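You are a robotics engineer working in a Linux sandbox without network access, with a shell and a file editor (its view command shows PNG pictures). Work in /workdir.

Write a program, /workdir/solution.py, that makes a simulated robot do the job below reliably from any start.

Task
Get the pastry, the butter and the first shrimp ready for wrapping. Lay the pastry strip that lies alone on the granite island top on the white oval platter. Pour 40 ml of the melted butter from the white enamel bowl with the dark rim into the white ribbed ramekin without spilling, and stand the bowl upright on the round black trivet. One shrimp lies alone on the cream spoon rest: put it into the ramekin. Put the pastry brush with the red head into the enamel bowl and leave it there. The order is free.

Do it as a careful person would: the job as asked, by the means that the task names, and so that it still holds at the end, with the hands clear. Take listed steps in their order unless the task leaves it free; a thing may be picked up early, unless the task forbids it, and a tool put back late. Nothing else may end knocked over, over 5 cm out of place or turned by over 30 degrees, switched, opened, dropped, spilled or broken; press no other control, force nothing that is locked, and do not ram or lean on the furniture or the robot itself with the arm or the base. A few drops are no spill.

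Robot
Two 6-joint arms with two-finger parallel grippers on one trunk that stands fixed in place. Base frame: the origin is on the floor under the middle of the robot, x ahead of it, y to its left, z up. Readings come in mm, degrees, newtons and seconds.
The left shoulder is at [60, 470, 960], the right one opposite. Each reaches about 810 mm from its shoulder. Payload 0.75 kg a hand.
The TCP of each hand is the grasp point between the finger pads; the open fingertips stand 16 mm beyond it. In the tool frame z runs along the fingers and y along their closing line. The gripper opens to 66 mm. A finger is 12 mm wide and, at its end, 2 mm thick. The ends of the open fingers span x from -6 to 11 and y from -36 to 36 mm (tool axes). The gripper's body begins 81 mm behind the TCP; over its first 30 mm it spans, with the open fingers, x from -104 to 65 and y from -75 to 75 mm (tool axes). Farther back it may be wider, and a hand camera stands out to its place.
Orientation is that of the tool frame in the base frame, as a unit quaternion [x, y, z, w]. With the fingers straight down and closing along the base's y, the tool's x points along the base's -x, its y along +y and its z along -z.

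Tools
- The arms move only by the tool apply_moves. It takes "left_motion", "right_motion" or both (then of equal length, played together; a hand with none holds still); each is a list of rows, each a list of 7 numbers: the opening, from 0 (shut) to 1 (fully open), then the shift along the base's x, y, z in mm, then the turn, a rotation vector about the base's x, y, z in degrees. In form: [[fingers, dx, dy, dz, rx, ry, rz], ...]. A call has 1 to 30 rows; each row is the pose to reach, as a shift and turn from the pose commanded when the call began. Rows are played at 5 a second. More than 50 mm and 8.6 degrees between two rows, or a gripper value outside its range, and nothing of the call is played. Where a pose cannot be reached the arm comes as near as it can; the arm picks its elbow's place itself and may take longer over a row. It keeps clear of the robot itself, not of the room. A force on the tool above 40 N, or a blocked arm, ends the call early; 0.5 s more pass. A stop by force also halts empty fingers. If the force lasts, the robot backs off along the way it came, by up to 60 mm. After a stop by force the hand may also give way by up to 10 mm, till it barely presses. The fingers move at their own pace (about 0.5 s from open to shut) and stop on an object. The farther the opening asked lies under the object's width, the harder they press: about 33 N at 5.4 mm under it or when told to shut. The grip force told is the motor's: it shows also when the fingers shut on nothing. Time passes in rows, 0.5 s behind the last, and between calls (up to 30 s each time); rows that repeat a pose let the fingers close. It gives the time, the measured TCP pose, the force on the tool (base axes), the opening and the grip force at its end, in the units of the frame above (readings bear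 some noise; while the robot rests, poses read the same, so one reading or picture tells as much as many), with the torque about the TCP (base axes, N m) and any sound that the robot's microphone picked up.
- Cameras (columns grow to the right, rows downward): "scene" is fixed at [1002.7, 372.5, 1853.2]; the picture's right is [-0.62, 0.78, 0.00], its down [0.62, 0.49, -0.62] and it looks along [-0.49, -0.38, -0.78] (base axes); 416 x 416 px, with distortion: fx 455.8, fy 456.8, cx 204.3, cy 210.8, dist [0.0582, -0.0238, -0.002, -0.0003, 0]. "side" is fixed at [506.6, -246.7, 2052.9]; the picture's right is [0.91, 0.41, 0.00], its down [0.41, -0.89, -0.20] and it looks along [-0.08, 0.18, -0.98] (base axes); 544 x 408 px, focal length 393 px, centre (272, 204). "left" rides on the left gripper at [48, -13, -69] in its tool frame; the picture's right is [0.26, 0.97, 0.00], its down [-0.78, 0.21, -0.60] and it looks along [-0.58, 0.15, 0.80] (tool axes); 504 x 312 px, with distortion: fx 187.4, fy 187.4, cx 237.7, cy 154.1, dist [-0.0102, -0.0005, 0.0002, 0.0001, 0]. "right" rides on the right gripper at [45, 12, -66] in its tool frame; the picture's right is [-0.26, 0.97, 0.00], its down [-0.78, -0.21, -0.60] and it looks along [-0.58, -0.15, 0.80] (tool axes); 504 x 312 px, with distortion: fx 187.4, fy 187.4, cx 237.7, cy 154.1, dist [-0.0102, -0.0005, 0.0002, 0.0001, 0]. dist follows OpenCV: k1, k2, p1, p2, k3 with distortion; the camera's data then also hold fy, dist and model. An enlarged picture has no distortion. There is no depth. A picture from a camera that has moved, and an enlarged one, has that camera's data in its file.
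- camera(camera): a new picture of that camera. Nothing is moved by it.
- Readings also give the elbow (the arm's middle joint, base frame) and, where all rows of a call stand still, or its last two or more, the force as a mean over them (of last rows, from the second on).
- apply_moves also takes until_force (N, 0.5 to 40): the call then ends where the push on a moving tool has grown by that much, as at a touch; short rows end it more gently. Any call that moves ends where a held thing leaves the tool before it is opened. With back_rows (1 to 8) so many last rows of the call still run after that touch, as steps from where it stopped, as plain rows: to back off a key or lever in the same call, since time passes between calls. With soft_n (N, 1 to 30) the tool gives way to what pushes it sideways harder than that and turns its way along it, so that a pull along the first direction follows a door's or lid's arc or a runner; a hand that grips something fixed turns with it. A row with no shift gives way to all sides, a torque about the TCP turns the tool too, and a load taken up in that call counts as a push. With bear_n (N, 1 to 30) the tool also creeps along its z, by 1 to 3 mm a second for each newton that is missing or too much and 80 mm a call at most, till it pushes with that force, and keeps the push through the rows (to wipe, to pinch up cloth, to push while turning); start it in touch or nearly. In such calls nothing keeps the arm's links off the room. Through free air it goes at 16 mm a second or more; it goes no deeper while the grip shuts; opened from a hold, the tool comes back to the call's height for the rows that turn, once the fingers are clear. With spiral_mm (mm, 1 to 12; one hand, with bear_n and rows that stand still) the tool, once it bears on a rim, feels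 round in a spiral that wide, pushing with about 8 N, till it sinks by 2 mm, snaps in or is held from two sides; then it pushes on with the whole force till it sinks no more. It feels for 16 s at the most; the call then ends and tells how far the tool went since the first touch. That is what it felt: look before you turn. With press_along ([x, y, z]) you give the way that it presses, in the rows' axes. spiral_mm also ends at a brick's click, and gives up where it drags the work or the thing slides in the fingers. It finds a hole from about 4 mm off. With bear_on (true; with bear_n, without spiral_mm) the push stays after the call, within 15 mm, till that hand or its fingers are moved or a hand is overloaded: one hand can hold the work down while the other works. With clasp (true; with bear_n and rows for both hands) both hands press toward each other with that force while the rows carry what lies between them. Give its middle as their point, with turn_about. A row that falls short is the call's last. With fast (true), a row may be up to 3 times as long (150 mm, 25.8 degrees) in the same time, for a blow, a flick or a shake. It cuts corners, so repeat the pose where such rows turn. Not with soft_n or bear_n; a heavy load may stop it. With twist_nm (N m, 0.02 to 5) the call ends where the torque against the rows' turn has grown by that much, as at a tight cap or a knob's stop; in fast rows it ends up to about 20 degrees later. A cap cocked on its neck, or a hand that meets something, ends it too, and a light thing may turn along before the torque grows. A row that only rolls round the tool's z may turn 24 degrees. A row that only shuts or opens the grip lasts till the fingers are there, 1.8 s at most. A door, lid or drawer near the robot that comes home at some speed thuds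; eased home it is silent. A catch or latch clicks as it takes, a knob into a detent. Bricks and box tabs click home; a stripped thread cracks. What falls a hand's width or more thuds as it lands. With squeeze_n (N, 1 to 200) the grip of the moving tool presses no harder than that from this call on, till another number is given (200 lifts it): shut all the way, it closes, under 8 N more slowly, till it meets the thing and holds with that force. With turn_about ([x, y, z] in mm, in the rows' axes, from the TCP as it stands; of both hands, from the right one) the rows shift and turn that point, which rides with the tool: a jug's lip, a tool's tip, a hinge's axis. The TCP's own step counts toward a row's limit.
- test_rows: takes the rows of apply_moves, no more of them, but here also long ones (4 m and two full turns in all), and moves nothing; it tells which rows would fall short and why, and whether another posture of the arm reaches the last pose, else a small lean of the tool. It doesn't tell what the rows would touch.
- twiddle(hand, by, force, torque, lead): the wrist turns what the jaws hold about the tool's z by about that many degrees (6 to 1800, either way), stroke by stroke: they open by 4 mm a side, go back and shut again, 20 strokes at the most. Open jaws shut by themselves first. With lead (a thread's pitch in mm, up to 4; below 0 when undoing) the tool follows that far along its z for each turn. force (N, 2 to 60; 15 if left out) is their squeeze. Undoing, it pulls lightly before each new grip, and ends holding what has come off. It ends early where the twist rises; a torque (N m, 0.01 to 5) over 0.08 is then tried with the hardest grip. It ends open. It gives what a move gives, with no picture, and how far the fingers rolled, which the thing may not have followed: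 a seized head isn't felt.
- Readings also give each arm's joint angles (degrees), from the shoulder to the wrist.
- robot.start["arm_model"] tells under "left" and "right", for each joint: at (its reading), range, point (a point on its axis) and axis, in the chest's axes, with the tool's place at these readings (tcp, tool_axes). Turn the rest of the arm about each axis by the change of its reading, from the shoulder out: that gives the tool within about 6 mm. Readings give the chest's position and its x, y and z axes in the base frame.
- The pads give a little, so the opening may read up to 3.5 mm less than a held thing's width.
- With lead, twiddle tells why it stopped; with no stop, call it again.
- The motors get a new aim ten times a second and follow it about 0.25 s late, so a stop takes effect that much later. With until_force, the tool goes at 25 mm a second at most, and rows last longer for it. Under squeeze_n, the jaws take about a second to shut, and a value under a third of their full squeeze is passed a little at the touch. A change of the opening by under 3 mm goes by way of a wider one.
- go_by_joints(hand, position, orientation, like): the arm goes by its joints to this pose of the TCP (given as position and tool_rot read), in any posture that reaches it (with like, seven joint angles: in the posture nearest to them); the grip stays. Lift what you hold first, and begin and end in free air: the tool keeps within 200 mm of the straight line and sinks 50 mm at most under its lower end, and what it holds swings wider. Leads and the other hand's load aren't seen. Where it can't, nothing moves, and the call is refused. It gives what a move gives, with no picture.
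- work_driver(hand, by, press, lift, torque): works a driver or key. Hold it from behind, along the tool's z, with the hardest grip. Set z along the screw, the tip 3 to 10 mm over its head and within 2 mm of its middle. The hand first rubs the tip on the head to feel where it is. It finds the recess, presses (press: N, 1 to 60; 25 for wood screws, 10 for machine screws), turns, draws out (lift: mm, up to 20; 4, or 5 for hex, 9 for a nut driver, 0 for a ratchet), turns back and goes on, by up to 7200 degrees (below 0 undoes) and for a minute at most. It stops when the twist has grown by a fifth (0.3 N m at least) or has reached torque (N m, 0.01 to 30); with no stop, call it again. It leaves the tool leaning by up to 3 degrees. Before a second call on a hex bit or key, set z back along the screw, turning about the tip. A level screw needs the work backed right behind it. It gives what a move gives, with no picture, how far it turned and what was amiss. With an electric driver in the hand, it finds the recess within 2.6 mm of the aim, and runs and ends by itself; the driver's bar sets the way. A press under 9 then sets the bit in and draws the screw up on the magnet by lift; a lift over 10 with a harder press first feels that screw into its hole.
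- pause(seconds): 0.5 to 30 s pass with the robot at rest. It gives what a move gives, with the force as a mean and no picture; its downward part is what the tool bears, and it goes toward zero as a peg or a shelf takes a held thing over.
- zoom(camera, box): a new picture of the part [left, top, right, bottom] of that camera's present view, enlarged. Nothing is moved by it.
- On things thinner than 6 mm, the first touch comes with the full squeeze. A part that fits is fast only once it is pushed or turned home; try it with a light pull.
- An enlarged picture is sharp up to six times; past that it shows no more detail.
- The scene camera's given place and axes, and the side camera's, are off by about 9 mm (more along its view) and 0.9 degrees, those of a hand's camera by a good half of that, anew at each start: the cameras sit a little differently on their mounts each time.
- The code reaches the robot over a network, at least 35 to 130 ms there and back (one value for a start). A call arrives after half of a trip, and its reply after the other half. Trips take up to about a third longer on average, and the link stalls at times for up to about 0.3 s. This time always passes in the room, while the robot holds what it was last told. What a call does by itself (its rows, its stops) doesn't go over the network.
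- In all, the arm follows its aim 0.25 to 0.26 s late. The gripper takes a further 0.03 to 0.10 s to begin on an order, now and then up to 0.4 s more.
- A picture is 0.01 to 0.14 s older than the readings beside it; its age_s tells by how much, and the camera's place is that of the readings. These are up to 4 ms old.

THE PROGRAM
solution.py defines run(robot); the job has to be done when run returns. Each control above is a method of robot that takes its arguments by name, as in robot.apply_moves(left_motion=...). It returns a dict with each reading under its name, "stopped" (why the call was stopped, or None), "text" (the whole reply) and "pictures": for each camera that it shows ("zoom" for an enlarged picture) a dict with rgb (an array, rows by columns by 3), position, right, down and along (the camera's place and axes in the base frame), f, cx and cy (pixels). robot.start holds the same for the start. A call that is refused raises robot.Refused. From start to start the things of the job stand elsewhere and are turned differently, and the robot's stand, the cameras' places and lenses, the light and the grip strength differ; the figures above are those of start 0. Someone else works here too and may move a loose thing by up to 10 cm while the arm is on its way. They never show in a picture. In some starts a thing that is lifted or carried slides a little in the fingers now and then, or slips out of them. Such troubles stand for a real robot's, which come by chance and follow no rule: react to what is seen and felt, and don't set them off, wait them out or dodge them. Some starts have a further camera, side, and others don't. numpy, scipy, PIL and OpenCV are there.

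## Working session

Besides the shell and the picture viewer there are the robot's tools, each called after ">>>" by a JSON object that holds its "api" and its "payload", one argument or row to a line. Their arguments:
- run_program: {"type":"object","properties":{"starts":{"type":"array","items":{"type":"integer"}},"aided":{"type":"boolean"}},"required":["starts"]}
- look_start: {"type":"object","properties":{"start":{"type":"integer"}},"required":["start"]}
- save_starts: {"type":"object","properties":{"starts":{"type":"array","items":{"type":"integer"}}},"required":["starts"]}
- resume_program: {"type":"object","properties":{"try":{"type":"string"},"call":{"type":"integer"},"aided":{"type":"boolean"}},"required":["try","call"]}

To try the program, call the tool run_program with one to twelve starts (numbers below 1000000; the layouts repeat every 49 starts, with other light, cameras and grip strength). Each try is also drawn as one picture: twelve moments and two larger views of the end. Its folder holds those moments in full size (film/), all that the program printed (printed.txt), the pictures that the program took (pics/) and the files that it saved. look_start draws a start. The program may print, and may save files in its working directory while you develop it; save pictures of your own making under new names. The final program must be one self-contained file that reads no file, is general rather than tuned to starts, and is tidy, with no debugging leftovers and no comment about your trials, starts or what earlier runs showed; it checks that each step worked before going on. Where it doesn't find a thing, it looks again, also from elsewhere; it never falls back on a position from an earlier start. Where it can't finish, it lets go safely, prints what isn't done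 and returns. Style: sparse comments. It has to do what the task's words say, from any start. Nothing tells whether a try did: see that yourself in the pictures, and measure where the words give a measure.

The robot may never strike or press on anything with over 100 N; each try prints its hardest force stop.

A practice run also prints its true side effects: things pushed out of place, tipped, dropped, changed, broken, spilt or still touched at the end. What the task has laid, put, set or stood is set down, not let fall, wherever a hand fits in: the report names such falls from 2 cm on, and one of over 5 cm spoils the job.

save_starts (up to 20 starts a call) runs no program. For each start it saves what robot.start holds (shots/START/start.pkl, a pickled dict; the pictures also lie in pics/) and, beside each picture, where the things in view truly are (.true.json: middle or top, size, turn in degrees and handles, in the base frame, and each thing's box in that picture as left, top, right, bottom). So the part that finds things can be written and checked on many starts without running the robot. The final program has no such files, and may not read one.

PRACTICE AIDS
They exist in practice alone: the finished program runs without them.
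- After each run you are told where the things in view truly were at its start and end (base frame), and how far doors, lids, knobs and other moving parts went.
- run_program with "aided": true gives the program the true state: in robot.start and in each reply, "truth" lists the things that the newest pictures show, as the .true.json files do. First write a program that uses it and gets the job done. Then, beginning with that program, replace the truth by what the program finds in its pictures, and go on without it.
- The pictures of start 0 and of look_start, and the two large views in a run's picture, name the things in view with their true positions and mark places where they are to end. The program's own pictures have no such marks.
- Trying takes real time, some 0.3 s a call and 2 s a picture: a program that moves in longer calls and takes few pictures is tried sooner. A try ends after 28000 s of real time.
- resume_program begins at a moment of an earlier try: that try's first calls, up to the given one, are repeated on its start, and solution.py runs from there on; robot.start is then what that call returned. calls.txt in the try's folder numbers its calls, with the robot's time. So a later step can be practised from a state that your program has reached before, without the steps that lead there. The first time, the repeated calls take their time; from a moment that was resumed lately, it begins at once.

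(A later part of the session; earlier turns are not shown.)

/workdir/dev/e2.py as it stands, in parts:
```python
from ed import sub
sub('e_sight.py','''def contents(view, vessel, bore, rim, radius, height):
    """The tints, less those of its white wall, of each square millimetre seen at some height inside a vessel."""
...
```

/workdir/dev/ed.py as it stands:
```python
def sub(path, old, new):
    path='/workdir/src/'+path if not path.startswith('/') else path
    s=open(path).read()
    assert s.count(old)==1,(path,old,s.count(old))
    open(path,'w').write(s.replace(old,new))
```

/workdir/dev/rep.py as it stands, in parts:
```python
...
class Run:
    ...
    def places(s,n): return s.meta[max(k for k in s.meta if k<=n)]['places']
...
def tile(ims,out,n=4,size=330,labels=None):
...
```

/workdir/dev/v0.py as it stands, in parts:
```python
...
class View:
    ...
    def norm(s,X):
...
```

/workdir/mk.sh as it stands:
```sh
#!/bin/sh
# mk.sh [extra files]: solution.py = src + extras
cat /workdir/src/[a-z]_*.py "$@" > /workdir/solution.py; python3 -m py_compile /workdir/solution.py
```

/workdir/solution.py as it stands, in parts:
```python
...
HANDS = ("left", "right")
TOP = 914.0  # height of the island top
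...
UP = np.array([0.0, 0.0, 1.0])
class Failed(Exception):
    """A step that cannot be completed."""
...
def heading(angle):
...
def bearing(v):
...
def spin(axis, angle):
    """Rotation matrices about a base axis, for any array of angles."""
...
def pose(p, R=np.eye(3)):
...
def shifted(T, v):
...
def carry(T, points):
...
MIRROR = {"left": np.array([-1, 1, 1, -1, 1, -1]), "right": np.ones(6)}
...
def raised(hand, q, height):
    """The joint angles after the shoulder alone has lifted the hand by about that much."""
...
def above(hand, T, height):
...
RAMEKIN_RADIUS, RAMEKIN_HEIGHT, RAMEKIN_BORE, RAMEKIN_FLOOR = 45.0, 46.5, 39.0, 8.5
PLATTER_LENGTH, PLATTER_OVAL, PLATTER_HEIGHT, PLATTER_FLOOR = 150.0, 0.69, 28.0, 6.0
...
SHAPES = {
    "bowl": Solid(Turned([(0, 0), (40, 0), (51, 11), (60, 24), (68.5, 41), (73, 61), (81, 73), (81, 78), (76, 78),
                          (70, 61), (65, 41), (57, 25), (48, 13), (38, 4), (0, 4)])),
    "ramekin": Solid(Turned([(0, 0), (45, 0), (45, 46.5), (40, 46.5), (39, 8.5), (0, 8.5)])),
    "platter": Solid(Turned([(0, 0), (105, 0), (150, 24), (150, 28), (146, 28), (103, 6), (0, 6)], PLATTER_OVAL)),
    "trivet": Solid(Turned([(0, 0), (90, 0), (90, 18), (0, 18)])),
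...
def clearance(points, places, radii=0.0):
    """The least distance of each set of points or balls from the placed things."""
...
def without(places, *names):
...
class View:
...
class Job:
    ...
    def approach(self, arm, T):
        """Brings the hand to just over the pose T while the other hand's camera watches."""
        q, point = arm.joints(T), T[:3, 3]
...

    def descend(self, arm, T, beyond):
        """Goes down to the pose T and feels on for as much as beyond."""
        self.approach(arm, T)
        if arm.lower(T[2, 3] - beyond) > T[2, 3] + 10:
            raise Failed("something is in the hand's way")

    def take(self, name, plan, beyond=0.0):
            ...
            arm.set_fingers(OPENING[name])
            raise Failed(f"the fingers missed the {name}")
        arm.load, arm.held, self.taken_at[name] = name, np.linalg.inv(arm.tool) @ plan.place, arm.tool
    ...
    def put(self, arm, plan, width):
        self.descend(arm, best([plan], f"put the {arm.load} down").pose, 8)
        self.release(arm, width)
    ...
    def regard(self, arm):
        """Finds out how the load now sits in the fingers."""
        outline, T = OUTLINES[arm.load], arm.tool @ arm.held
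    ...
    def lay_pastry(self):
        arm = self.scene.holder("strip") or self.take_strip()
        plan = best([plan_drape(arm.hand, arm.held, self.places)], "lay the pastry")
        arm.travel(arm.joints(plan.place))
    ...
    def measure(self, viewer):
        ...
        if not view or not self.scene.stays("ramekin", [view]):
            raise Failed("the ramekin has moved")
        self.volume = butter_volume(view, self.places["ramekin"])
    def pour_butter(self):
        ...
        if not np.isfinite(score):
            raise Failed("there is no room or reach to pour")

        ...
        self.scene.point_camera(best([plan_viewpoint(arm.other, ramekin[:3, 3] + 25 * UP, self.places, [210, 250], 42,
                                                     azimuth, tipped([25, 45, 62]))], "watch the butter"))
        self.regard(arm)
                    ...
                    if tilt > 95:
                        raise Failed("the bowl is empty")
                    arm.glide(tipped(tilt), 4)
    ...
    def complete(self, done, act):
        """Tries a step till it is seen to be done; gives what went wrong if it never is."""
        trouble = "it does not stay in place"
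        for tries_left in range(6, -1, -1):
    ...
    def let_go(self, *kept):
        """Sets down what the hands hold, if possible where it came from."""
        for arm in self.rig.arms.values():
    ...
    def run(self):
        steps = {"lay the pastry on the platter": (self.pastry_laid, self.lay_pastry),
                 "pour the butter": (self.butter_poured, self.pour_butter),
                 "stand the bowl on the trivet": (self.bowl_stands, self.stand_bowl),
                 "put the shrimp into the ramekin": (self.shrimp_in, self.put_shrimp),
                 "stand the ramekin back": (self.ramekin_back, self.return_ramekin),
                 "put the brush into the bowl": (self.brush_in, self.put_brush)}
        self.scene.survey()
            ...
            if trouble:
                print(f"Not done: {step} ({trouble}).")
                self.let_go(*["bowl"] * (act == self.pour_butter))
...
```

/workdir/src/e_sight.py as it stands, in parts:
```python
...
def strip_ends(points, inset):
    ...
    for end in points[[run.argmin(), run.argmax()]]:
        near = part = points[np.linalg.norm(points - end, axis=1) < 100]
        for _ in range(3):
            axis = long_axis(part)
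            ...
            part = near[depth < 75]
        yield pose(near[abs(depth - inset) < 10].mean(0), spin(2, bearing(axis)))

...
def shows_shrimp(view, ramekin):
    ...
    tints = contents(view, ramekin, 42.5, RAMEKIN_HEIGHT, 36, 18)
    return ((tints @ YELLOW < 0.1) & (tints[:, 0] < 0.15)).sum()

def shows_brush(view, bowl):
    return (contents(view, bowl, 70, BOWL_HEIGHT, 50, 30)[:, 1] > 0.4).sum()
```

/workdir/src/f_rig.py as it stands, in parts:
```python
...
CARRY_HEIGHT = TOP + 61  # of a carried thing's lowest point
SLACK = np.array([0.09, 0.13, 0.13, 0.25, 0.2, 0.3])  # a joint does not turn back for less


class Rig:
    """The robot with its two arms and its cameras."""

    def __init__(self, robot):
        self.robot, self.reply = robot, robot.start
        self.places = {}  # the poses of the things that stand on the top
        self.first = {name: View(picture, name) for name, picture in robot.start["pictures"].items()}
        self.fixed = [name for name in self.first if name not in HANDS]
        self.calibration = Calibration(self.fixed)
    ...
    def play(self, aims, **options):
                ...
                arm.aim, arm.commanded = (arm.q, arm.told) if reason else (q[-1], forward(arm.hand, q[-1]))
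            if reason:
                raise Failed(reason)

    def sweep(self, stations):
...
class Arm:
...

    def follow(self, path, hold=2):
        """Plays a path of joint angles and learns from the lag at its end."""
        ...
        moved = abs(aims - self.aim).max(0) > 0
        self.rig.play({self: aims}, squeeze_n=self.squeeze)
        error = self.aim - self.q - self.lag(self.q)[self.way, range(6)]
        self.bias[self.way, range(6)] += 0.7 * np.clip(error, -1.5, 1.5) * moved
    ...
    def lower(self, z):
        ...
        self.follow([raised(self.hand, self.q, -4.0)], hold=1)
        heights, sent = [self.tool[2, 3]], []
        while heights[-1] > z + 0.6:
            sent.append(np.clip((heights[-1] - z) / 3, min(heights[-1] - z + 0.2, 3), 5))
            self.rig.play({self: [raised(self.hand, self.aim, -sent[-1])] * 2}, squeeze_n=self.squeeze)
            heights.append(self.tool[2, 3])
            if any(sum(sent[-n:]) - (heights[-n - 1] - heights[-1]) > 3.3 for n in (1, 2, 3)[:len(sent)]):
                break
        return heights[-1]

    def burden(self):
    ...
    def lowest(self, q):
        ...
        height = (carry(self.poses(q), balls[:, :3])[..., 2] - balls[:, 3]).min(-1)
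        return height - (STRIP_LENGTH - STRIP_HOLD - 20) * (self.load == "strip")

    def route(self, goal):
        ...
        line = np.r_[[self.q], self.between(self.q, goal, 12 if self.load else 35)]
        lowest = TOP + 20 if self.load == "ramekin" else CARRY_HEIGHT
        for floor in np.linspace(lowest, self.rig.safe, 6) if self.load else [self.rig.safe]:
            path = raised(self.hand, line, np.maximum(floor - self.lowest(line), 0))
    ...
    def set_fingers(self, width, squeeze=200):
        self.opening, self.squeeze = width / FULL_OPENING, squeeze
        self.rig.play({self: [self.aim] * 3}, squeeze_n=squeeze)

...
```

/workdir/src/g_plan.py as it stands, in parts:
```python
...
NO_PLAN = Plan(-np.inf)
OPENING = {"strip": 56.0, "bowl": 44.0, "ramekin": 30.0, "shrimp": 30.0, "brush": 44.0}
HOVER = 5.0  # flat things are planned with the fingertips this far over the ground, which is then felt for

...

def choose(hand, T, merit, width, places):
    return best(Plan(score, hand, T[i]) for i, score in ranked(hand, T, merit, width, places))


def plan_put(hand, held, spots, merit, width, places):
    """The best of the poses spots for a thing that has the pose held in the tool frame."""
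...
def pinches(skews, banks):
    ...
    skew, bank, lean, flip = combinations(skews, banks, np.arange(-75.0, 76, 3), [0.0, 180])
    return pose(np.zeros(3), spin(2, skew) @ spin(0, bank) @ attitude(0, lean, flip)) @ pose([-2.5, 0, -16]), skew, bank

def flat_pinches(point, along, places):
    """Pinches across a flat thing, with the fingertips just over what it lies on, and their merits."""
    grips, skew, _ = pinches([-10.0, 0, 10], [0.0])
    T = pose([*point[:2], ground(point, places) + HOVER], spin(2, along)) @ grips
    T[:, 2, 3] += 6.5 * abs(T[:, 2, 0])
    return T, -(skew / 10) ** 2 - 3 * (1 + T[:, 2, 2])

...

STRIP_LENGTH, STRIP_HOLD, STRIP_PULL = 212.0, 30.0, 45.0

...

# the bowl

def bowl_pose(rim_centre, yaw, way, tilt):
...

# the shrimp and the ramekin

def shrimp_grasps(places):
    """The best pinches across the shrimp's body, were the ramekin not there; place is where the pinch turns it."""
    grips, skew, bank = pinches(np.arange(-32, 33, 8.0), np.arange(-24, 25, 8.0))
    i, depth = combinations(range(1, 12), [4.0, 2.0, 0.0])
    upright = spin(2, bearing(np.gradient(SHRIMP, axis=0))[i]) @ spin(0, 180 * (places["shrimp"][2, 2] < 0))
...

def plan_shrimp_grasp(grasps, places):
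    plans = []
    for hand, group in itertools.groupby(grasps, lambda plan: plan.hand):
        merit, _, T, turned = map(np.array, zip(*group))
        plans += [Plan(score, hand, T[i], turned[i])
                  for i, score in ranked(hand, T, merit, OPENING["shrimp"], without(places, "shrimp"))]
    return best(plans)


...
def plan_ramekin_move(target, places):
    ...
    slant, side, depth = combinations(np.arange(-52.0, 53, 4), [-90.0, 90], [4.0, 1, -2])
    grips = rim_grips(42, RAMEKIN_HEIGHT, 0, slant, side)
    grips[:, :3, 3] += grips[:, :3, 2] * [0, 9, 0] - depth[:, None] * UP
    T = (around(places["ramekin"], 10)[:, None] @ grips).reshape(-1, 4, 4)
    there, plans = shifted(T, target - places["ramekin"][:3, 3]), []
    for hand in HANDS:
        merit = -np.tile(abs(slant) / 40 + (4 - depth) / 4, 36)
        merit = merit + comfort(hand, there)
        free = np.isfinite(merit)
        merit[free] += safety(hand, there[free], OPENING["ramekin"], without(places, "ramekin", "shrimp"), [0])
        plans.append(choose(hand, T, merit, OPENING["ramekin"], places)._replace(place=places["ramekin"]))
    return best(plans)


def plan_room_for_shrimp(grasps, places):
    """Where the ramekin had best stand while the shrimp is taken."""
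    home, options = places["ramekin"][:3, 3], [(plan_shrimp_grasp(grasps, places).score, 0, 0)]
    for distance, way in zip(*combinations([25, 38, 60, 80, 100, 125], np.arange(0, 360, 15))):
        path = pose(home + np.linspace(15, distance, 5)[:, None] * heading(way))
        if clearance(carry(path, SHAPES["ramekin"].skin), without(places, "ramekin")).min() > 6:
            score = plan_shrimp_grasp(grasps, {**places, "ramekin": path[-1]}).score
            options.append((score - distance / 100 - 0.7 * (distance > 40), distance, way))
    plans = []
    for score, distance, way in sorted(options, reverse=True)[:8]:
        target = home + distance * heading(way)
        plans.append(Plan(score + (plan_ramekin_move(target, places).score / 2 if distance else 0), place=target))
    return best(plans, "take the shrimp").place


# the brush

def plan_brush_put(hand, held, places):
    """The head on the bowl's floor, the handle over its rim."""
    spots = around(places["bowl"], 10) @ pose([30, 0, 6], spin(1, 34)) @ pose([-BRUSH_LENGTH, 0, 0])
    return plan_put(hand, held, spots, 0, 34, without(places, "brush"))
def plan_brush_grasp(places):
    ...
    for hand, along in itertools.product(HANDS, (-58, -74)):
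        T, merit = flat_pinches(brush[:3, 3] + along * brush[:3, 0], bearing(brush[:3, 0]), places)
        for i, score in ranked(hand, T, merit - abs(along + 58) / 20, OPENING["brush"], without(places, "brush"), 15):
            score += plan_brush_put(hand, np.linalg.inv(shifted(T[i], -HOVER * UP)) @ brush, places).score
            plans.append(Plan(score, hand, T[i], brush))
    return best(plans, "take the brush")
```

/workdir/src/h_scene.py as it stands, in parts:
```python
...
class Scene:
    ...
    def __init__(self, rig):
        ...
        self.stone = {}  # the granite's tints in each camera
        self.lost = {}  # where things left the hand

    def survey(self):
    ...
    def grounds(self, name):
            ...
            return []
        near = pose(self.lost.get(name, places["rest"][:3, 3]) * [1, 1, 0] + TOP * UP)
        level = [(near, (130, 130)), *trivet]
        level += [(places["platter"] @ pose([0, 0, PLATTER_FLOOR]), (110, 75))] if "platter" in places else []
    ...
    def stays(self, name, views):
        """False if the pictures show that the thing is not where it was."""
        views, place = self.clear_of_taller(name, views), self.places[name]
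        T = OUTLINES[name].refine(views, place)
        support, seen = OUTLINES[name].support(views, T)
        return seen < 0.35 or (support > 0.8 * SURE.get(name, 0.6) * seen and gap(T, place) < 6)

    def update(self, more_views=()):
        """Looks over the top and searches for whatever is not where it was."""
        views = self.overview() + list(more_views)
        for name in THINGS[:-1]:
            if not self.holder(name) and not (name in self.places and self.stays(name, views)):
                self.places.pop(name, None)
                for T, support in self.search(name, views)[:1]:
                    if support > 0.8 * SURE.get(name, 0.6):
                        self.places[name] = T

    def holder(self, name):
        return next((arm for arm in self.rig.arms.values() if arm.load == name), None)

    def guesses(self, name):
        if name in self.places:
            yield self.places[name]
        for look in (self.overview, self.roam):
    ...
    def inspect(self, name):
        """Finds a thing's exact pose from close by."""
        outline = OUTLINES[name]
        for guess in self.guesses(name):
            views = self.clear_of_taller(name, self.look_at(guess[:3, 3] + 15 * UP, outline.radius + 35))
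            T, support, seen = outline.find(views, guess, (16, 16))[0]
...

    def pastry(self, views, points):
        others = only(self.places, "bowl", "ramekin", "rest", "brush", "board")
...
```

```bash
cd /workdir/dev && cat > e3.py <<'EOF'
from ed import sub
import re
sub('e_sight.py','''(tints[:, 0] < 0.15)).sum()''','''(tints[:, 0] < 0.15)).sum() > 300''')
sub('e_sight.py','''[:, 1] > 0.4).sum()''','''[:, 1] > 0.4).sum() > 150''')
sub('e_sight.py','''        near = part = points[np.linalg.norm(points - end, axis=1) < 100]
''','''        near, part = (points[np.linalg.norm(points - end, axis=1) < reach] for reach in (150, 100))
''')
sub('e_sight.py','''        yield pose(near[abs(depth - inset) < 10].mean(0), spin(2, bearing(axis)))''',
'''        off = abs(depth - min(inset, depth.max() / 2))
        yield pose(near[off < off.min() + 10].mean(0), spin(2, bearing(axis)))''')
# ---- rig
sub('f_rig.py','''SLACK = np.array([0.09, 0.13, 0.13, 0.25, 0.2, 0.3])  # a joint does not turn back for less
''','''SLACK = np.array([0.09, 0.13, 0.13, 0.25, 0.2, 0.3])  # a joint does not turn back for less
TOUCH = 0.4  # the shoulder trails its aim by more only when the hand rests on something

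Grip = collections.namedtuple("Grip", "opening squeeze least most")  # least and most: openings with the thing held
GRIPS = {"strip": Grip(48, 12, -1, 14), "bowl": Grip(44, 200, 1.5, 10), "ramekin": Grip(30, 200, 1.2, 10),
         "shrimp": Grip(30, 5, 3, 26), "brush": Grip(44, 200, 8, 26)}
''')
sub('f_rig.py','''        self.places = {}  # the poses of the things that stand on the top
''','''        self.places = {}  # the poses of the things that stand on the top
        self.lost = {}  # where things have left the hand
''')
sub('f_rig.py','''            if reason:
                raise Failed(reason)
''','''            for hand, arm in self.arms.items():
                if arm.load and (arm.width < GRIPS[arm.load].least or f"({hand} hand): the held" in (reason or "")):
                    self.lost[arm.load], reason, arm.load = arm.tool, f"the {arm.load} has slipped", None
            if reason:
                raise Failed(reason)
''')
sub('f_rig.py','''        heights, sent = [self.tool[2, 3]], []
        while heights[-1] > z + 0.6:
            sent.append(np.clip((heights[-1] - z) / 3, min(heights[-1] - z + 0.2, 3), 5))
            self.rig.play({self: [raised(self.hand, self.aim, -sent[-1])] * 2}, squeeze_n=self.squeeze)
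            heights.append(self.tool[2, 3])
            if any(sum(sent[-n:]) - (heights[-n - 1] - heights[-1]) > 3.3 for n in (1, 2, 3)[:len(sent)]):
                break
        return heights[-1]
''','''        while self.tool[2, 3] > z + 0.8 and self.aim[1] - self.q[1] < TOUCH:
            step = np.clip((self.tool[2, 3] - z) / 3, 2, 5)
            self.send([raised(self.hand, self.aim, -step)] * 2)
        at_ease = self.aim.copy()
        at_ease[1] = self.q[1] + self.lag(self.q)[:, 1].mean()
        self.send(self.between(self.aim, at_ease))
        return self.tool[2, 3]
''')
sub('f_rig.py','''    def follow(self, path, hold=2):''','''    def send(self, aims):
        self.rig.play({self: aims}, squeeze_n=self.squeeze)

    def follow(self, path, hold=2):''')
sub('f_rig.py','''        self.rig.play({self: aims}, squeeze_n=self.squeeze)
        error =''','''        self.send(aims)
        error =''')
sub('f_rig.py','''        self.rig.play({self: [self.aim] * 3}, squeeze_n=squeeze)''','''        self.send([self.aim] * 3)''')
sub('f_rig.py','''        return height - (STRIP_LENGTH - STRIP_HOLD - 20) * (self.load == "strip")''','''        return height - STRIP_SAG * (self.load == "strip")''')
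sub('f_rig.py','''        lowest = TOP + 20 if self.load == "ramekin" else CARRY_HEIGHT
        for floor in np.linspace(lowest, self.rig.safe, 6) if self.load else [self.rig.safe]:''','''        for floor in np.linspace(CARRY_HEIGHT, self.rig.safe, 6) if self.load else [self.rig.safe]:''')
# ---- plans
sub('g_plan.py','''OPENING = {"strip": 56.0, "bowl": 44.0, "ramekin": 30.0, "shrimp": 30.0, "brush": 44.0}
''','''FINGERTIPS = np.array([2.5, 0, 16])
''')
sub('g_plan.py','''@ pose([-2.5, 0, -16]), skew, bank''','''@ pose(-FINGERTIPS), skew, bank''')
sub('g_plan.py','''    """Pinches across a flat thing, with the fingertips just over what it lies on, and their merits."""
    grips, skew, _ = pinches([-10.0, 0, 10], [0.0])''','''    """Pinches across a flat thing, with the fingertips just over what it lies on; their merits and skews."""
    grips, skew, _ = pinches(np.arange(-20.0, 21, 10), [0.0])''')
sub('g_plan.py','''    return T, -(skew / 10) ** 2 - 3 * (1 + T[:, 2, 2])''','''    return T, -(skew / 10) ** 2 - 3 * (1 + T[:, 2, 2]), skew''')
s=open('/workdir/src/g_plan.py').read()
a=s.index('STRIP_LENGTH, STRIP_HOLD'); b=s.index('# the bowl\n')
s=s[:a]+'''STRIP_LENGTH, STRIP_SAG = 212.0, 110.0


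def plan_strip_grasp(points, places):
    """A pinch near one of the strip's ends; its place is the strip's middle, with x running away from that end."""
    plans = []
    for inset, hand in itertools.product((30, 50, 70), HANDS):
        for spot in strip_ends(points, inset):
            T, merit, _ = flat_pinches(spot[:3, 3], bearing(spot[:3, 0]), places)
            middle = spot @ pose([STRIP_LENGTH / 2 - inset, 0, 0])
            for i, score in ranked(hand, T, merit - (inset - 30) / 15, GRIPS["strip"].opening, places, 3):
                score += plan_drape(hand, np.linalg.inv(T[i]) @ middle, places).score
                plans.append(Plan(score, hand, T[i], middle))
    return best(plans, "take the pastry")


def plan_drape(hand, held, places):
    """The tool poses from which the hanging strip is drawn down onto the platter (place) and let go (pose)."""
    plans, pinch = [], carry(np.linalg.inv(held), FINGERTIPS[None])[0] * [1, 0, 0]
    pitch, yaw = combinations(np.arange(-30.0, 31, 6), [-8.0, 0, 8])
    for way in around(places["platter"] @ pose([0, 0, PLATTER_FLOOR + 3]), 180):
        spots = way @ pose(np.zeros(3), spin(2, yaw)) @ pose(pinch, spin(1, pitch)) @ pose(-pinch)
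        end = plan_put(hand, held, spots, -abs(pitch) / 20 - abs(yaw) / 8, 30, places)
        for lead in (70, 45, 20) if end.hand else ():
            start = above(hand, shifted(end.pose, lead * way[:3, 0]), STRIP_SAG + 40)
            plans.append(Plan(end.score + comfort(hand, start) / 2 + (lead - 70) / 25, hand, end.pose, start))
    return best(plans)


'''+s[b:]
s=re.sub(r'OPENING\[("\w+")\]',r'GRIPS[\1].opening',s)
open('/workdir/src/g_plan.py','w').write(s)
sub('g_plan.py','''def plan_shrimp_grasp(grasps, places):
    plans = []
    for hand, group in itertools.groupby(grasps, lambda plan: plan.hand):
        merit, _, T, turned = map(np.array, zip(*group))
        plans += [Plan(score, hand, T[i], turned[i])
                  for i, score in ranked(hand, T, merit, GRIPS["shrimp"].opening, without(places, "shrimp"))]
    return best(plans)
''','''def free_grasps(grasps, places, count):
    for hand, group in itertools.groupby(grasps, lambda plan: plan.hand):
        merit, _, T, turned = map(np.array, zip(*group))
        for i, score in ranked(hand, T, merit, GRIPS["shrimp"].opening, without(places, "shrimp"), count):
            yield Plan(score, hand, T[i], turned[i])


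def plan_shrimp_grasp(grasps, places):
    """The best pinch with which the shrimp can also be put into the ramekin."""
    return best(Plan(score + plan_shrimp_put(hand, np.linalg.inv(T) @ turned, places).score / 2, hand, T, turned)
                for score, hand, T, turned in free_grasps(grasps, places, 4))
''')
sub('g_plan.py','''    grips = rim_grips(42, RAMEKIN_HEIGHT, 0, slant, side)
    grips[:, :3, 3] += grips[:, :3, 2] * [0, 9, 0] - depth[:, None] * UP
    T = (around(places["ramekin"], 10)[:, None] @ grips).reshape(-1, 4, 4)
    there, plans = shifted(T, target - places["ramekin"][:3, 3]), []
    for hand in HANDS:
        merit = -np.tile(abs(slant) / 40 + (4 - depth) / 4, 36)
        merit = merit + comfort(hand, there)
        free = np.isfinite(merit)
        merit[free] += safety(hand, there[free], GRIPS["ramekin"].opening, without(places, "ramekin", "shrimp"), [0])
        plans.append(choose(hand, T, merit, GRIPS["ramekin"].opening, places)._replace(place=places["ramekin"]))
    return best(plans)
''','''    grips = pose(-depth[:, None] * UP) @ rim_grips(42, RAMEKIN_HEIGHT, 0, slant, side) @ pose(FINGERTIPS * [-1, 0, 0])
    T = (around(places["ramekin"], 10)[:, None] @ grips).reshape(-1, 4, 4)
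    shift, width, plans = target - places["ramekin"][:3, 3], GRIPS["ramekin"].opening, []
    for hand in HANDS:
        merit = comfort(hand, shifted(T, shift)) - np.tile(abs(slant) / 40 + (4 - depth) / 4, 36)
        for share, height in ((1, 0), (0.5, RAMEKIN_LIFT)):
            free = np.isfinite(merit)
            merit[free] += safety(hand, shifted(T[free], share * shift), width, without(places, "ramekin"), [height])
        plans += [Plan(score, hand, T[i], places["ramekin"]) for i, score in ranked(hand, T, merit, width, places)]
    return best(plans)
''')
sub('g_plan.py','''def choose(hand, T, merit, width, places):
    return best(Plan(score, hand, T[i]) for i, score in ranked(hand, T, merit, width, places))


''','')
sub('g_plan.py','''# the shrimp and the ramekin

''','''# the shrimp and the ramekin

RAMEKIN_LIFT, RAMEKIN_PLAY = 12.0, 40.0  # how high it is carried, and how far from its place it may be left


''')
s=open('/workdir/src/g_plan.py').read()
a=s.index('def plan_room_for_shrimp'); b=s.index('# the brush\n')
s=s[:a]+'''def plan_room_for_shrimp(grasps, places):
    """Where the ramekin had best stand while the shrimp is taken."""
    home, options = places["ramekin"], []
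    for distance, way in zip(*combinations([22, 33, 60, 80, 100, 125], np.arange(0, 360, 15))):
        path = shifted(home, np.linspace(15, distance, 5)[:, None] * heading(way))
        if clearance(carry(path, SHAPES["ramekin"].skin), without(places, "ramekin")).min() > 6:
            cost = distance / 100 + 0.7 * (distance > RAMEKIN_PLAY)
            options.append((best(free_grasps(grasps, {**places, "ramekin": path[-1]}, 1)).score - cost, cost, path[-1]))
    plans = [plan_shrimp_grasp(grasps, places)._replace(place=home)]
    for score, cost, spot in sorted(options, key=lambda option: -option[0]):
        if score > best(plans).score + 0.5 and (len(plans) < 9 or best(plans) is NO_PLAN):
            score = plan_ramekin_move(spot[:3, 3], places).score / 2 - cost
            plans.append(Plan(score + plan_shrimp_grasp(grasps, {**places, "ramekin": spot}).score, place=spot))
    return best(plans, "take the shrimp").place[:3, 3]


'''+s[b:]
open('/workdir/src/g_plan.py','w').write(s)
sub('g_plan.py','''pose([30, 0, 6], spin(1, 34))''','''pose([28, 0, 7], spin(1, 34))''')
sub('g_plan.py','''        T, merit = flat_pinches(brush[:3, 3] + along * brush[:3, 0], bearing(brush[:3, 0]), places)
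        for i, score in ranked(hand, T, merit - abs(along + 58) / 20, GRIPS["brush"].opening, without(places, "brush"), 15):
            score += plan_brush_put(hand, np.linalg.inv(shifted(T[i], -HOVER * UP)) @ brush, places).score
            plans.append(Plan(score, hand, T[i], brush))
''','''        pinch = brush[:3, 3] + along * brush[:3, 0]
        T, merit, skew = flat_pinches(pinch, bearing(brush[:3, 0]), places)
        merit -= abs(along + 58) / 20
        for i, score in ranked(hand, T, merit, GRIPS["brush"].opening, without(places, "brush"), 15):
            turned = pose(pinch, spin(2, skew[i])) @ shifted(brush, -pinch)
            score += plan_brush_put(hand, np.linalg.inv(shifted(T[i], -HOVER * UP)) @ turned, places).score
            plans.append(Plan(score, hand, T[i], turned))
''')
# ---- scene
sub('h_scene.py','''        self.lost = {}  # where things left the hand
''','''        self.stowed = set()  # the things that lie in a vessel
''')
sub('h_scene.py','''        near = pose(self.lost.get(name, places["rest"][:3, 3]) * [1, 1, 0] + TOP * UP)
''','''        near = pose([*self.rig.lost.get(name, places["rest"])[:2, 3], TOP])
''')
sub('h_scene.py','''        views, place = self.clear_of_taller(name, views), self.places[name]
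        T = OUTLINES[name].refine(views, place)
        support, seen = OUTLINES[name].support(views, T)
        return seen < 0.35 or (support > 0.8 * SURE.get(name, 0.6) * seen and gap(T, place) < 6)
''','''        views, place, outline = self.clear_of_taller(name, views), self.places[name], OUTLINES[name]
        T = outline.refine(views, place)
        support, seen = outline.support(views, T)
        return name in self.stowed or seen < 0.35 or (support > 0.28 * seen and outline.shift(place, T) < 5)
''')
sub('h_scene.py','''        views = self.overview() + list(more_views)
        for name in THINGS[:-1]:
            if not self.holder(name) and not (name in self.places and self.stays(name, views)):
                self.places.pop(name, None)
                for T, support in self.search(name, views)[:1]:
                    if support > 0.8 * SURE.get(name, 0.6):
                        self.places[name] = T
''','''        views = self.overview() + list(more_views)
        names = [name for name in THINGS[:-1] if not self.holder(name)]
        self.places.pop("shrimp", None)
        for name in names:
            if not (name in self.places and self.stays(name, views)):
                self.places.pop(name, None)
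                for T, support in self.search(name, views)[:1]:
                    if support > 0.8 * SURE.get(name, 0.6):
                        self.places[name] = T
        for name in names:
            if name not in self.places:
                with contextlib.suppress(Failed):
                    self.inspect(name)
''')
sub('h_scene.py','''        outline = OUTLINES[name]
        for guess in self.guesses(name):''','''        outline = OUTLINES[name]
        self.stowed.discard(name)
        for guess in self.guesses(name):''')
sub('h_scene.py','''    def pastry(self, views, points):''','''    def look_into(self, name):
        """A vessel's pose and pictures of it from above."""
        vessel = self.inspect(name)
        return vessel, self.rig.views(vessel[:3, 3] + 30 * UP, OUTLINES[name].radius + 25)

    def pastry(self, views, points):''')
EOF
python3 e3.py && cat > /workdir/src/i_job.py <<'EOF'


# ---------------------------------------------------------------- the job

BUTTER, ML_PER_DEGREE = 40.0, 5.5


class Job:
    def __init__(self, robot):
        self.rig = Rig(robot)
        self.scene, self.places = Scene(self.rig), self.rig.places
        self.volume = 0.0  # of the butter in the ramekin, as last measured
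        self.tilt = 0.0  # the farthest that the bowl has been tipped
        self.home = None  # where the ramekin stood before it was moved aside
        self.taken_at = {}
        self.upset = False  # whether something has failed since the last look round

    # taking and putting

    def approach(self, arm, T):
        """Brings the hand to just over the pose T while the other hand's camera watches."""
        q, point = arm.joints(T), T[:3, 3]
        poses = arm.poses(raised(arm.hand, q, np.array([0.0, 70, 140])))
        self.scene.point_camera(plan_viewpoint(arm.other, point, self.places, [300, 380, 460], 55, None, poses))
        arm.travel(q)
        self.scene.confirm(point)
        arm.move(raised(arm.hand, q, 25), 12)
        arm.settle(above(arm.hand, T, 25))
        self.scene.confirm(point)

    def descend(self, arm, T, beyond):
        """Goes down to the pose T and feels on for as much as beyond."""
        self.approach(arm, T)
        if arm.lower(T[2, 3] - beyond) > T[2, 3] + 10:
            raise Failed("something is in the hand's way")

    def take(self, name, plan, beyond=0.0):
        arm, grip = self.rig.arms[best([plan], f"take the {name}").hand], GRIPS[name]
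        arm.set_fingers(grip.opening)
        self.descend(arm, plan.pose, beyond)
        arm.set_fingers(0, grip.squeeze)
        if not grip.least < arm.width < grip.most:
            raise Failed(f"the fingers missed the {name}")
        arm.load, arm.held, self.taken_at[name] = name, np.linalg.inv(arm.tool) @ plan.place, arm.tool
        self.places.pop(name, None)
        return arm

    def release(self, arm, width):
        if arm.load in SHAPES:
            self.places[arm.load] = arm.tool @ arm.held
        arm.load = None
        arm.set_fingers(width)
        arm.lift(45)

    def put(self, arm, plan, width, beyond):
        self.descend(arm, best([plan], f"put the {arm.load} down").pose, beyond)
        self.release(arm, width)

    def regard(self, arm):
        """Finds out how the load now sits in the fingers."""
        outline = OUTLINES[arm.load]
        views = self.rig.views(carry(arm.tool @ arm.held, outline.points).mean(0), outline.radius + 30)
        others = [view for view in views if view.name != arm.hand]
        T = outline.refine(others, arm.tool, SLIPS, (12, 8, 5, 3, 2), arm.held)
        support, seen = outline.support(views, T)
        if seen > 0.5 and support > 0.55 * seen:
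            arm.held = np.linalg.inv(arm.tool) @ T

    # the pastry

    def pastry_laid(self):
        if self.scene.holder("strip"):
            return False
        points, platter = self.scene.inspect_strip(), self.scene.inspect("platter")
        local = carry(np.linalg.inv(platter), points)
        return np.mean(np.hypot(local[:, 0], local[:, 1] / PLATTER_OVAL) < PLATTER_LENGTH - 3) > 0.97

    def take_strip(self):
        plan = plan_strip_grasp(self.scene.strip, self.places)
        arm = self.take("strip", plan, HOVER + 7)
        self.scene.strip, arm.held = None, np.linalg.inv(plan.pose) @ plan.place
        arm.lift(STRIP_SAG + 40)
        return arm

    def lay_pastry(self):
        arm = self.scene.holder("strip") or self.take_strip()
        plan = best([plan_drape(arm.hand, arm.held, self.places)], "lay the pastry")
        arm.travel(arm.joints(plan.place))
        self.scene.confirm(self.places["platter"][:3, 3])
        arm.glide(plan.place)
        arm.glide(above(arm.hand, plan.pose, 15))
        arm.lower(plan.pose[2, 3])
        self.release(arm, 40)

    # the butter

    def butter_poured(self):
        return self.volume > BUTTER - 3

    def take_bowl(self):
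        for name in ("trivet", "ramekin", "bowl"):
            self.scene.inspect(name)
        arm = self.take("bowl", plan_bowl_grasp(self.places))
        arm.lift(CARRY_HEIGHT - TOP, 5)
        return arm

    def measure(self, viewer):
        ramekin = self.places["ramekin"]
        view = self.rig.look(viewer.hand, ramekin[:3, 3] + 25 * UP, 66)
        if not view or not self.scene.stays("ramekin", [view]):
            raise Failed("the ramekin has moved")
        ramekin = OUTLINES["ramekin"].refine([view.apart_from(self.rig.loads())], ramekin, [2, 2, 0, 0, 0, 0])
        self.volume = butter_volume(view, ramekin)

    def pour_butter(self):
        arm = self.scene.holder("bowl") or self.take_bowl()
        ramekin = self.scene.inspect("ramekin")
        self.regard(arm)
        score, yaw, way = plan_pour(arm.hand, arm.held, self.places)
        if not np.isfinite(score):
            raise Failed("there is no room or reach to pour")

        def tipped(tilt):
            return pouring(ramekin, yaw, way, np.array(tilt, float)) @ np.linalg.inv(arm.held)

        arm.travel(arm.joints(tipped(25)))
        azimuth = way - np.sign(way) * 25
        self.scene.point_camera(best([plan_viewpoint(arm.other, ramekin[:3, 3] + 25 * UP, self.places, [210, 250], 42,
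                                                     azimuth, tipped([25, 45, 62]))], "watch the butter"))
        self.regard(arm)
        arm.glide(tipped(30), 5)
        self.regard(arm)
        self.tilt = max(self.tilt - 5, 32)
        try:
            self.measure(arm.other)
            while not self.butter_poured():
                self.tilt += np.clip((BUTTER - self.volume - 8) / ML_PER_DEGREE / 3, 0.4, 2)
                if self.tilt > 95:
                    raise Failed("the bowl is empty")
                arm.glide(tipped(self.tilt), 4)
                self.rig.wait(0.7)
                self.measure(arm.other)
                if self.volume > BUTTER - 4:
                    arm.follow([arm.joints(tipped(self.tilt - 8))])
                    self.rig.wait(1.5)
                    self.measure(arm.other)
        finally:
            if arm.load:
                arm.glide(tipped(25), 6)

    def bowl_stands(self):
        if self.scene.holder("bowl"):
            return False
        bowl = self.scene.inspect("bowl")
        return "trivet" in self.places and np.linalg.norm(bowl[:2, 3] - self.places["trivet"][:2, 3]) < 30

    def stand_bowl(self):
        arm = self.scene.holder("bowl") or self.take_bowl()
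        self.scene.inspect("trivet")
        self.regard(arm)
        plan = plan_bowl_stand(arm.hand, arm.held, bearing((arm.tool @ arm.held)[:3, 0]), self.places)
        self.put(arm, plan, GRIPS["bowl"].opening, 8)
        self.places["bowl"] = plan.place

    # the shrimp

    def shrimp_in(self):
        if "shrimp" not in self.taken_at or self.scene.holder("shrimp"):
            return False
        self.places.pop("shrimp", None)
        ramekin, views = self.scene.look_into("ramekin")
        return any(shows_shrimp(view, ramekin) for view in views if view.name in HANDS)

    def move_ramekin(self, target):
        start = self.places["ramekin"]
        arm = self.take("ramekin", plan_ramekin_move(target, self.places))
        there = shifted(arm.tool, target - start[:3, 3])
        try:
            arm.lift(RAMEKIN_LIFT, 4)
            arm.glide(above(arm.hand, there, RAMEKIN_LIFT), 6)
        finally:
            if arm.load:
                arm.lower(there[2, 3] - 6)
                self.release(arm, GRIPS["ramekin"].opening)
                self.places["ramekin"] = pose([*self.places["ramekin"][:2, 3], TOP])

    def take_shrimp(self):
        for name in ("ramekin", "rest", "shrimp"):
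            self.scene.inspect(name)
        here, target = self.places["ramekin"][:3, 3], plan_room_for_shrimp(shrimp_grasps(self.places), self.places)
        if (target != here).any():
            self.home = here if self.home is None else self.home
            self.move_ramekin(target)
            for name in ("ramekin", "rest", "shrimp"):
                self.scene.inspect(name)
        return self.take("shrimp", plan_shrimp_grasp(shrimp_grasps(self.places), self.places))

    def put_shrimp(self):
        arm = self.scene.holder("shrimp") or self.take_shrimp()
        self.put(arm, plan_shrimp_put(arm.hand, arm.held, self.places), 24, 12)

    def ramekin_back(self):
        return self.home is None or np.linalg.norm(self.scene.inspect("ramekin")[:3, 3] - self.home) < RAMEKIN_PLAY

    def return_ramekin(self):
        self.move_ramekin(self.home)

    # the brush

    def brush_in(self):
        if "brush" not in self.taken_at or self.scene.holder("brush"):
            return False
        bowl, views = self.scene.look_into("bowl")
        return any(shows_brush(view, bowl) for view in views)

    def put_brush(self):
        arm = self.scene.holder("brush")
        if not arm:
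            for name in ("bowl", "brush"):
                self.scene.inspect(name)
            arm = self.take("brush", plan_brush_grasp(self.places), HOVER + 7)
            arm.lift(CARRY_HEIGHT - TOP)
        self.regard(arm)
        self.put(arm, plan_brush_put(arm.hand, arm.held, self.places), 34, 0)
        self.scene.stowed.add("brush")

    # trying again and giving up

    def recover(self):
        for arm in self.rig.arms.values():
            if not arm.load and not arm.opening:
                arm.set_fingers(30)
            arm.follow(arm.route(arm.q))
        for arm in self.rig.arms.values():
            if not arm.load:
                arm.park()
                arm.jump(PARK * MIRROR[arm.hand])
        self.scene.update()
        self.upset = False

    def complete(self, done, act):
        """Tries a step till it is seen to be done; gives what went wrong if it never is."""
        trouble = "it does not stay in place"
        for tries_left in range(6, -1, -1):
            try:
                if self.upset:
                    self.recover()
                if done():
                    return None
                if tries_left:
                    act()
            except Failed as failure:
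                trouble, self.upset = str(failure), True
        return trouble

    def let_go(self, *kept):
        """Sets down what the hands hold, if possible where it came from."""
        for arm in self.rig.arms.values():
            if arm.load and arm.load not in kept:
                back, width = self.taken_at[arm.load], GRIPS[arm.load].opening
                for action in (lambda: arm.travel(arm.joints(back)), lambda: arm.lower(TOP),
                               lambda: self.release(arm, width)):
                    with contextlib.suppress(Failed):
                        action()

    def run(self):
        steps = {"lay the pastry on the platter": (self.pastry_laid, self.lay_pastry),
                 "pour the butter": (self.butter_poured, self.pour_butter),
                 "stand the bowl on the trivet": (self.bowl_stands, self.stand_bowl),
                 "put the shrimp into the ramekin": (self.shrimp_in, self.put_shrimp),
                 "stand the ramekin back": (self.ramekin_back, self.return_ramekin),
                 "put the brush into the bowl": (self.brush_in, self.put_brush)}
        for _ in range(3):
            with contextlib.suppress(Failed):
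                self.scene.survey()
                break
        else:
            print("Not done: the whole job (the top cannot be surveyed).")
            return
        for step, (done, act) in steps.items():
            trouble = self.complete(done, act)
            if trouble:
                print(f"Not done: {step} ({trouble}).")
                self.let_go(*["bowl"] * (act == self.pour_butter))
        for arm in 2 * list(self.rig.arms.values()):
            with contextlib.suppress(Failed):
                arm.park()


def run(robot):
    Job(robot).run()
EOF
cd /workdir && ./mk.sh && grep -n "OPENING\b\|TILTS\|STRIP_HOLD\|within_reach\|choose(" solution.py; cat dev/p6.py; cat dev/truthworld.py; cat dev/lib.py
```

```text
769:FULL_OPENING = 66.0
1045:        self.opening, self.squeeze = width / FULL_OPENING, squeeze
1158:        free = (spare(arm.hand, T[part], FULL_OPENING, places) > 20) & (arm.other.gap_to(T[part], others) > 40)
from lib import *
from tools_tab import truth
exec(open('truthworld.py').read())
def d(p):
    if p.pose is None: return 'none'
    z=p.pose[:3,2]; return f"{p.score:5.1f} {p.hand[0]} L{np.degrees(np.arccos(-z[2])):3.0f} az{bearing(z):4.0f} x{p.pose[2,0]:4.1f}"
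def strip_of(TR):
    k=np.array(TR['kataifi pastry strip']['centre'],float); return carry(pose([*k[:2],TOP],spin(2,-9.5)),Grid((-106,-19),(106,19),2).at(0).reshape(-1,3))
for s in map(int,sys.argv[1:]) if len(sys.argv)>1 else range(49):
    TR=truth(s); P=truth_places(TR); rm=P['ramekin'][:3,3]; t=time.time(); o=f'{s:2d} {rm[:2]}'
    p=plan_strip_grasp(strip_of(TR),P); dr=plan_drape(p.hand,np.linalg.inv(p.pose)@p.place,P); o+=f' strip {d(p)} drape {d(dr)} y{dr.pose[1,3]-P["platter"][1,3]:.0f}'
    p=plan_bowl_grasp(P); held=np.linalg.inv(p.pose)@p.place; sc,yaw,way=plan_pour(p.hand,held,P); st=plan_bowl_stand(p.hand,held,yaw,P)
    o+=f' | bowl {d(p)} y{bearing(p.place[:3,0]):.0f} pour {sc:.1f} {yaw:.0f} {way:.0f} st {st.score:.1f} {bearing(st.place[:3,0]):.0f}'; P['bowl']=st.place
    G=shrimp_grasps(P); tg=plan_room_for_shrimp(G,P); v=tg-rm; o+=f' | room {np.linalg.norm(v):.0f}/{bearing(v):.0f}'
    if v.any(): o+=' '+d(plan_ramekin_move(tg,P))
    P['ramekin']=pose(tg); p=plan_shrimp_grasp(G,P); pu=plan_shrimp_put(p.hand,np.linalg.inv(p.pose)@p.place,P); o+=f' shr {d(p)} put {d(pu)} z{carry(pu.place,SHRIMP)[:,2].mean()-TOP-16.5:.0f}'
    P['ramekin']=pose(rm); p=plan_brush_grasp(P); o+=f' | brush {d(p)} {d(plan_brush_put(p.hand,np.linalg.inv(p.pose)@p.place,P))}'
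    print(o,round(time.time()-t),flush=True)
def truth_places(TR):
    P={}
    c=lambda n: np.array(TR[n]['centre'],float)
    for k,n in [('bowl','white enamel bowl'),('ramekin','ramekin'),('trivet','trivet'),('platter','serving platter'),('brush','pastry brush')]:
        if n in TR: P[k]=pose([*c(n)[:2],TOP],spin(2,TR[n]['yaw'] if k in('platter','brush') else 0))
    s=c('peeled shrimp')
    P['rest']=pose([s[0]+4.8,s[1]-1.2,TOP])
    P['board']=pose([s[0]+101,s[1]-400,TOP])
    P['shrimp']=P['rest']@DISH_SEAT@pose([-5.3,3.8,-3.5],spin(2,6))
    return P
import glob,sys,pickle,time,os
sys.path.insert(0,'/workdir')
from mont import mont
for _f in sorted(glob.glob('/workdir/src/[a-y]_*.py')): exec(compile(open(_f).read(),_f,'exec'))
np.set_printoptions(linewidth=200,suppress=True,precision=2)
def qof(rd,h): return np.delete(rd[h+'_joint angles'],2)*MIRROR[h]
def told(rd,h): return pose(rd[h+'_position'],Rotation.from_quat(rd[h+'_tool_rot']).as_matrix())
def unplain(o):
    if isinstance(o,dict):
        if '_view' in o:
            v=View.__new__(View); v.__dict__.update(o); return v
        return {k:unplain(v) for k,v in o.items()}
    if isinstance(o,list): return [unplain(v) for v in o]
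    return o
def load(run,name='data.pkl'): return unplain(pickle.load(open(f'/workdir/runs/{run}/{name}','rb')))
def gridpic(v,c,half,z,res=0.25,step=10,marks=()):
    g=Grid(np.array(c[:2])-half,np.array(c[:2])+half,res); im=g.mosaic(v if isinstance(v,list) else [v],z)[0][:,:,::-1].copy()
    hx,hy=np.broadcast_to(half,2)
    for t in range(-300,301,step):
        i=int((t+hx)/res); j=int((t+hy)/res)
        if 0<=i<im.shape[0]: im[i,::3]=(255,0,0); cv2.putText(im,str(t),(0,i),0,0.35,(0,255,0))
        if 0<=j<im.shape[1]: im[::3,j]=(255,0,0); cv2.putText(im,str(t),(j,10),0,0.35,(0,255,0))
    for m in marks:
        for p in np.atleast_2d(m):
            s=on_plane((v[0] if isinstance(v,list) else v).T,(v[0] if isinstance(v,list) else v).rays(p[None]),z)[0]; cv2.circle(im,(int((s[1]-g.low[1])/res),int((s[0]-g.low[0])/res)),1,(0,0,255),-1)
    return im
def over(v,pts,k=1.0,gam=0.8):
    im=cv2.resize((255*(v.rgb[:,:,::-1]/255.)**gam).astype(np.uint8),None,fx=k,fy=k,interpolation=cv2.INTER_CUBIC)
    for n,P in enumerate(pts):
        for u in v.project(np.atleast_2d(P)):
            if abs(u).max()<1e4: cv2.circle(im,(int((u[0]+.5)*k),int((u[1]+.5)*k)),1,[(0,0,255),(0,255,0),(255,0,0),(255,0,255),(0,255,255)][n%5],-1)
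    return im
```

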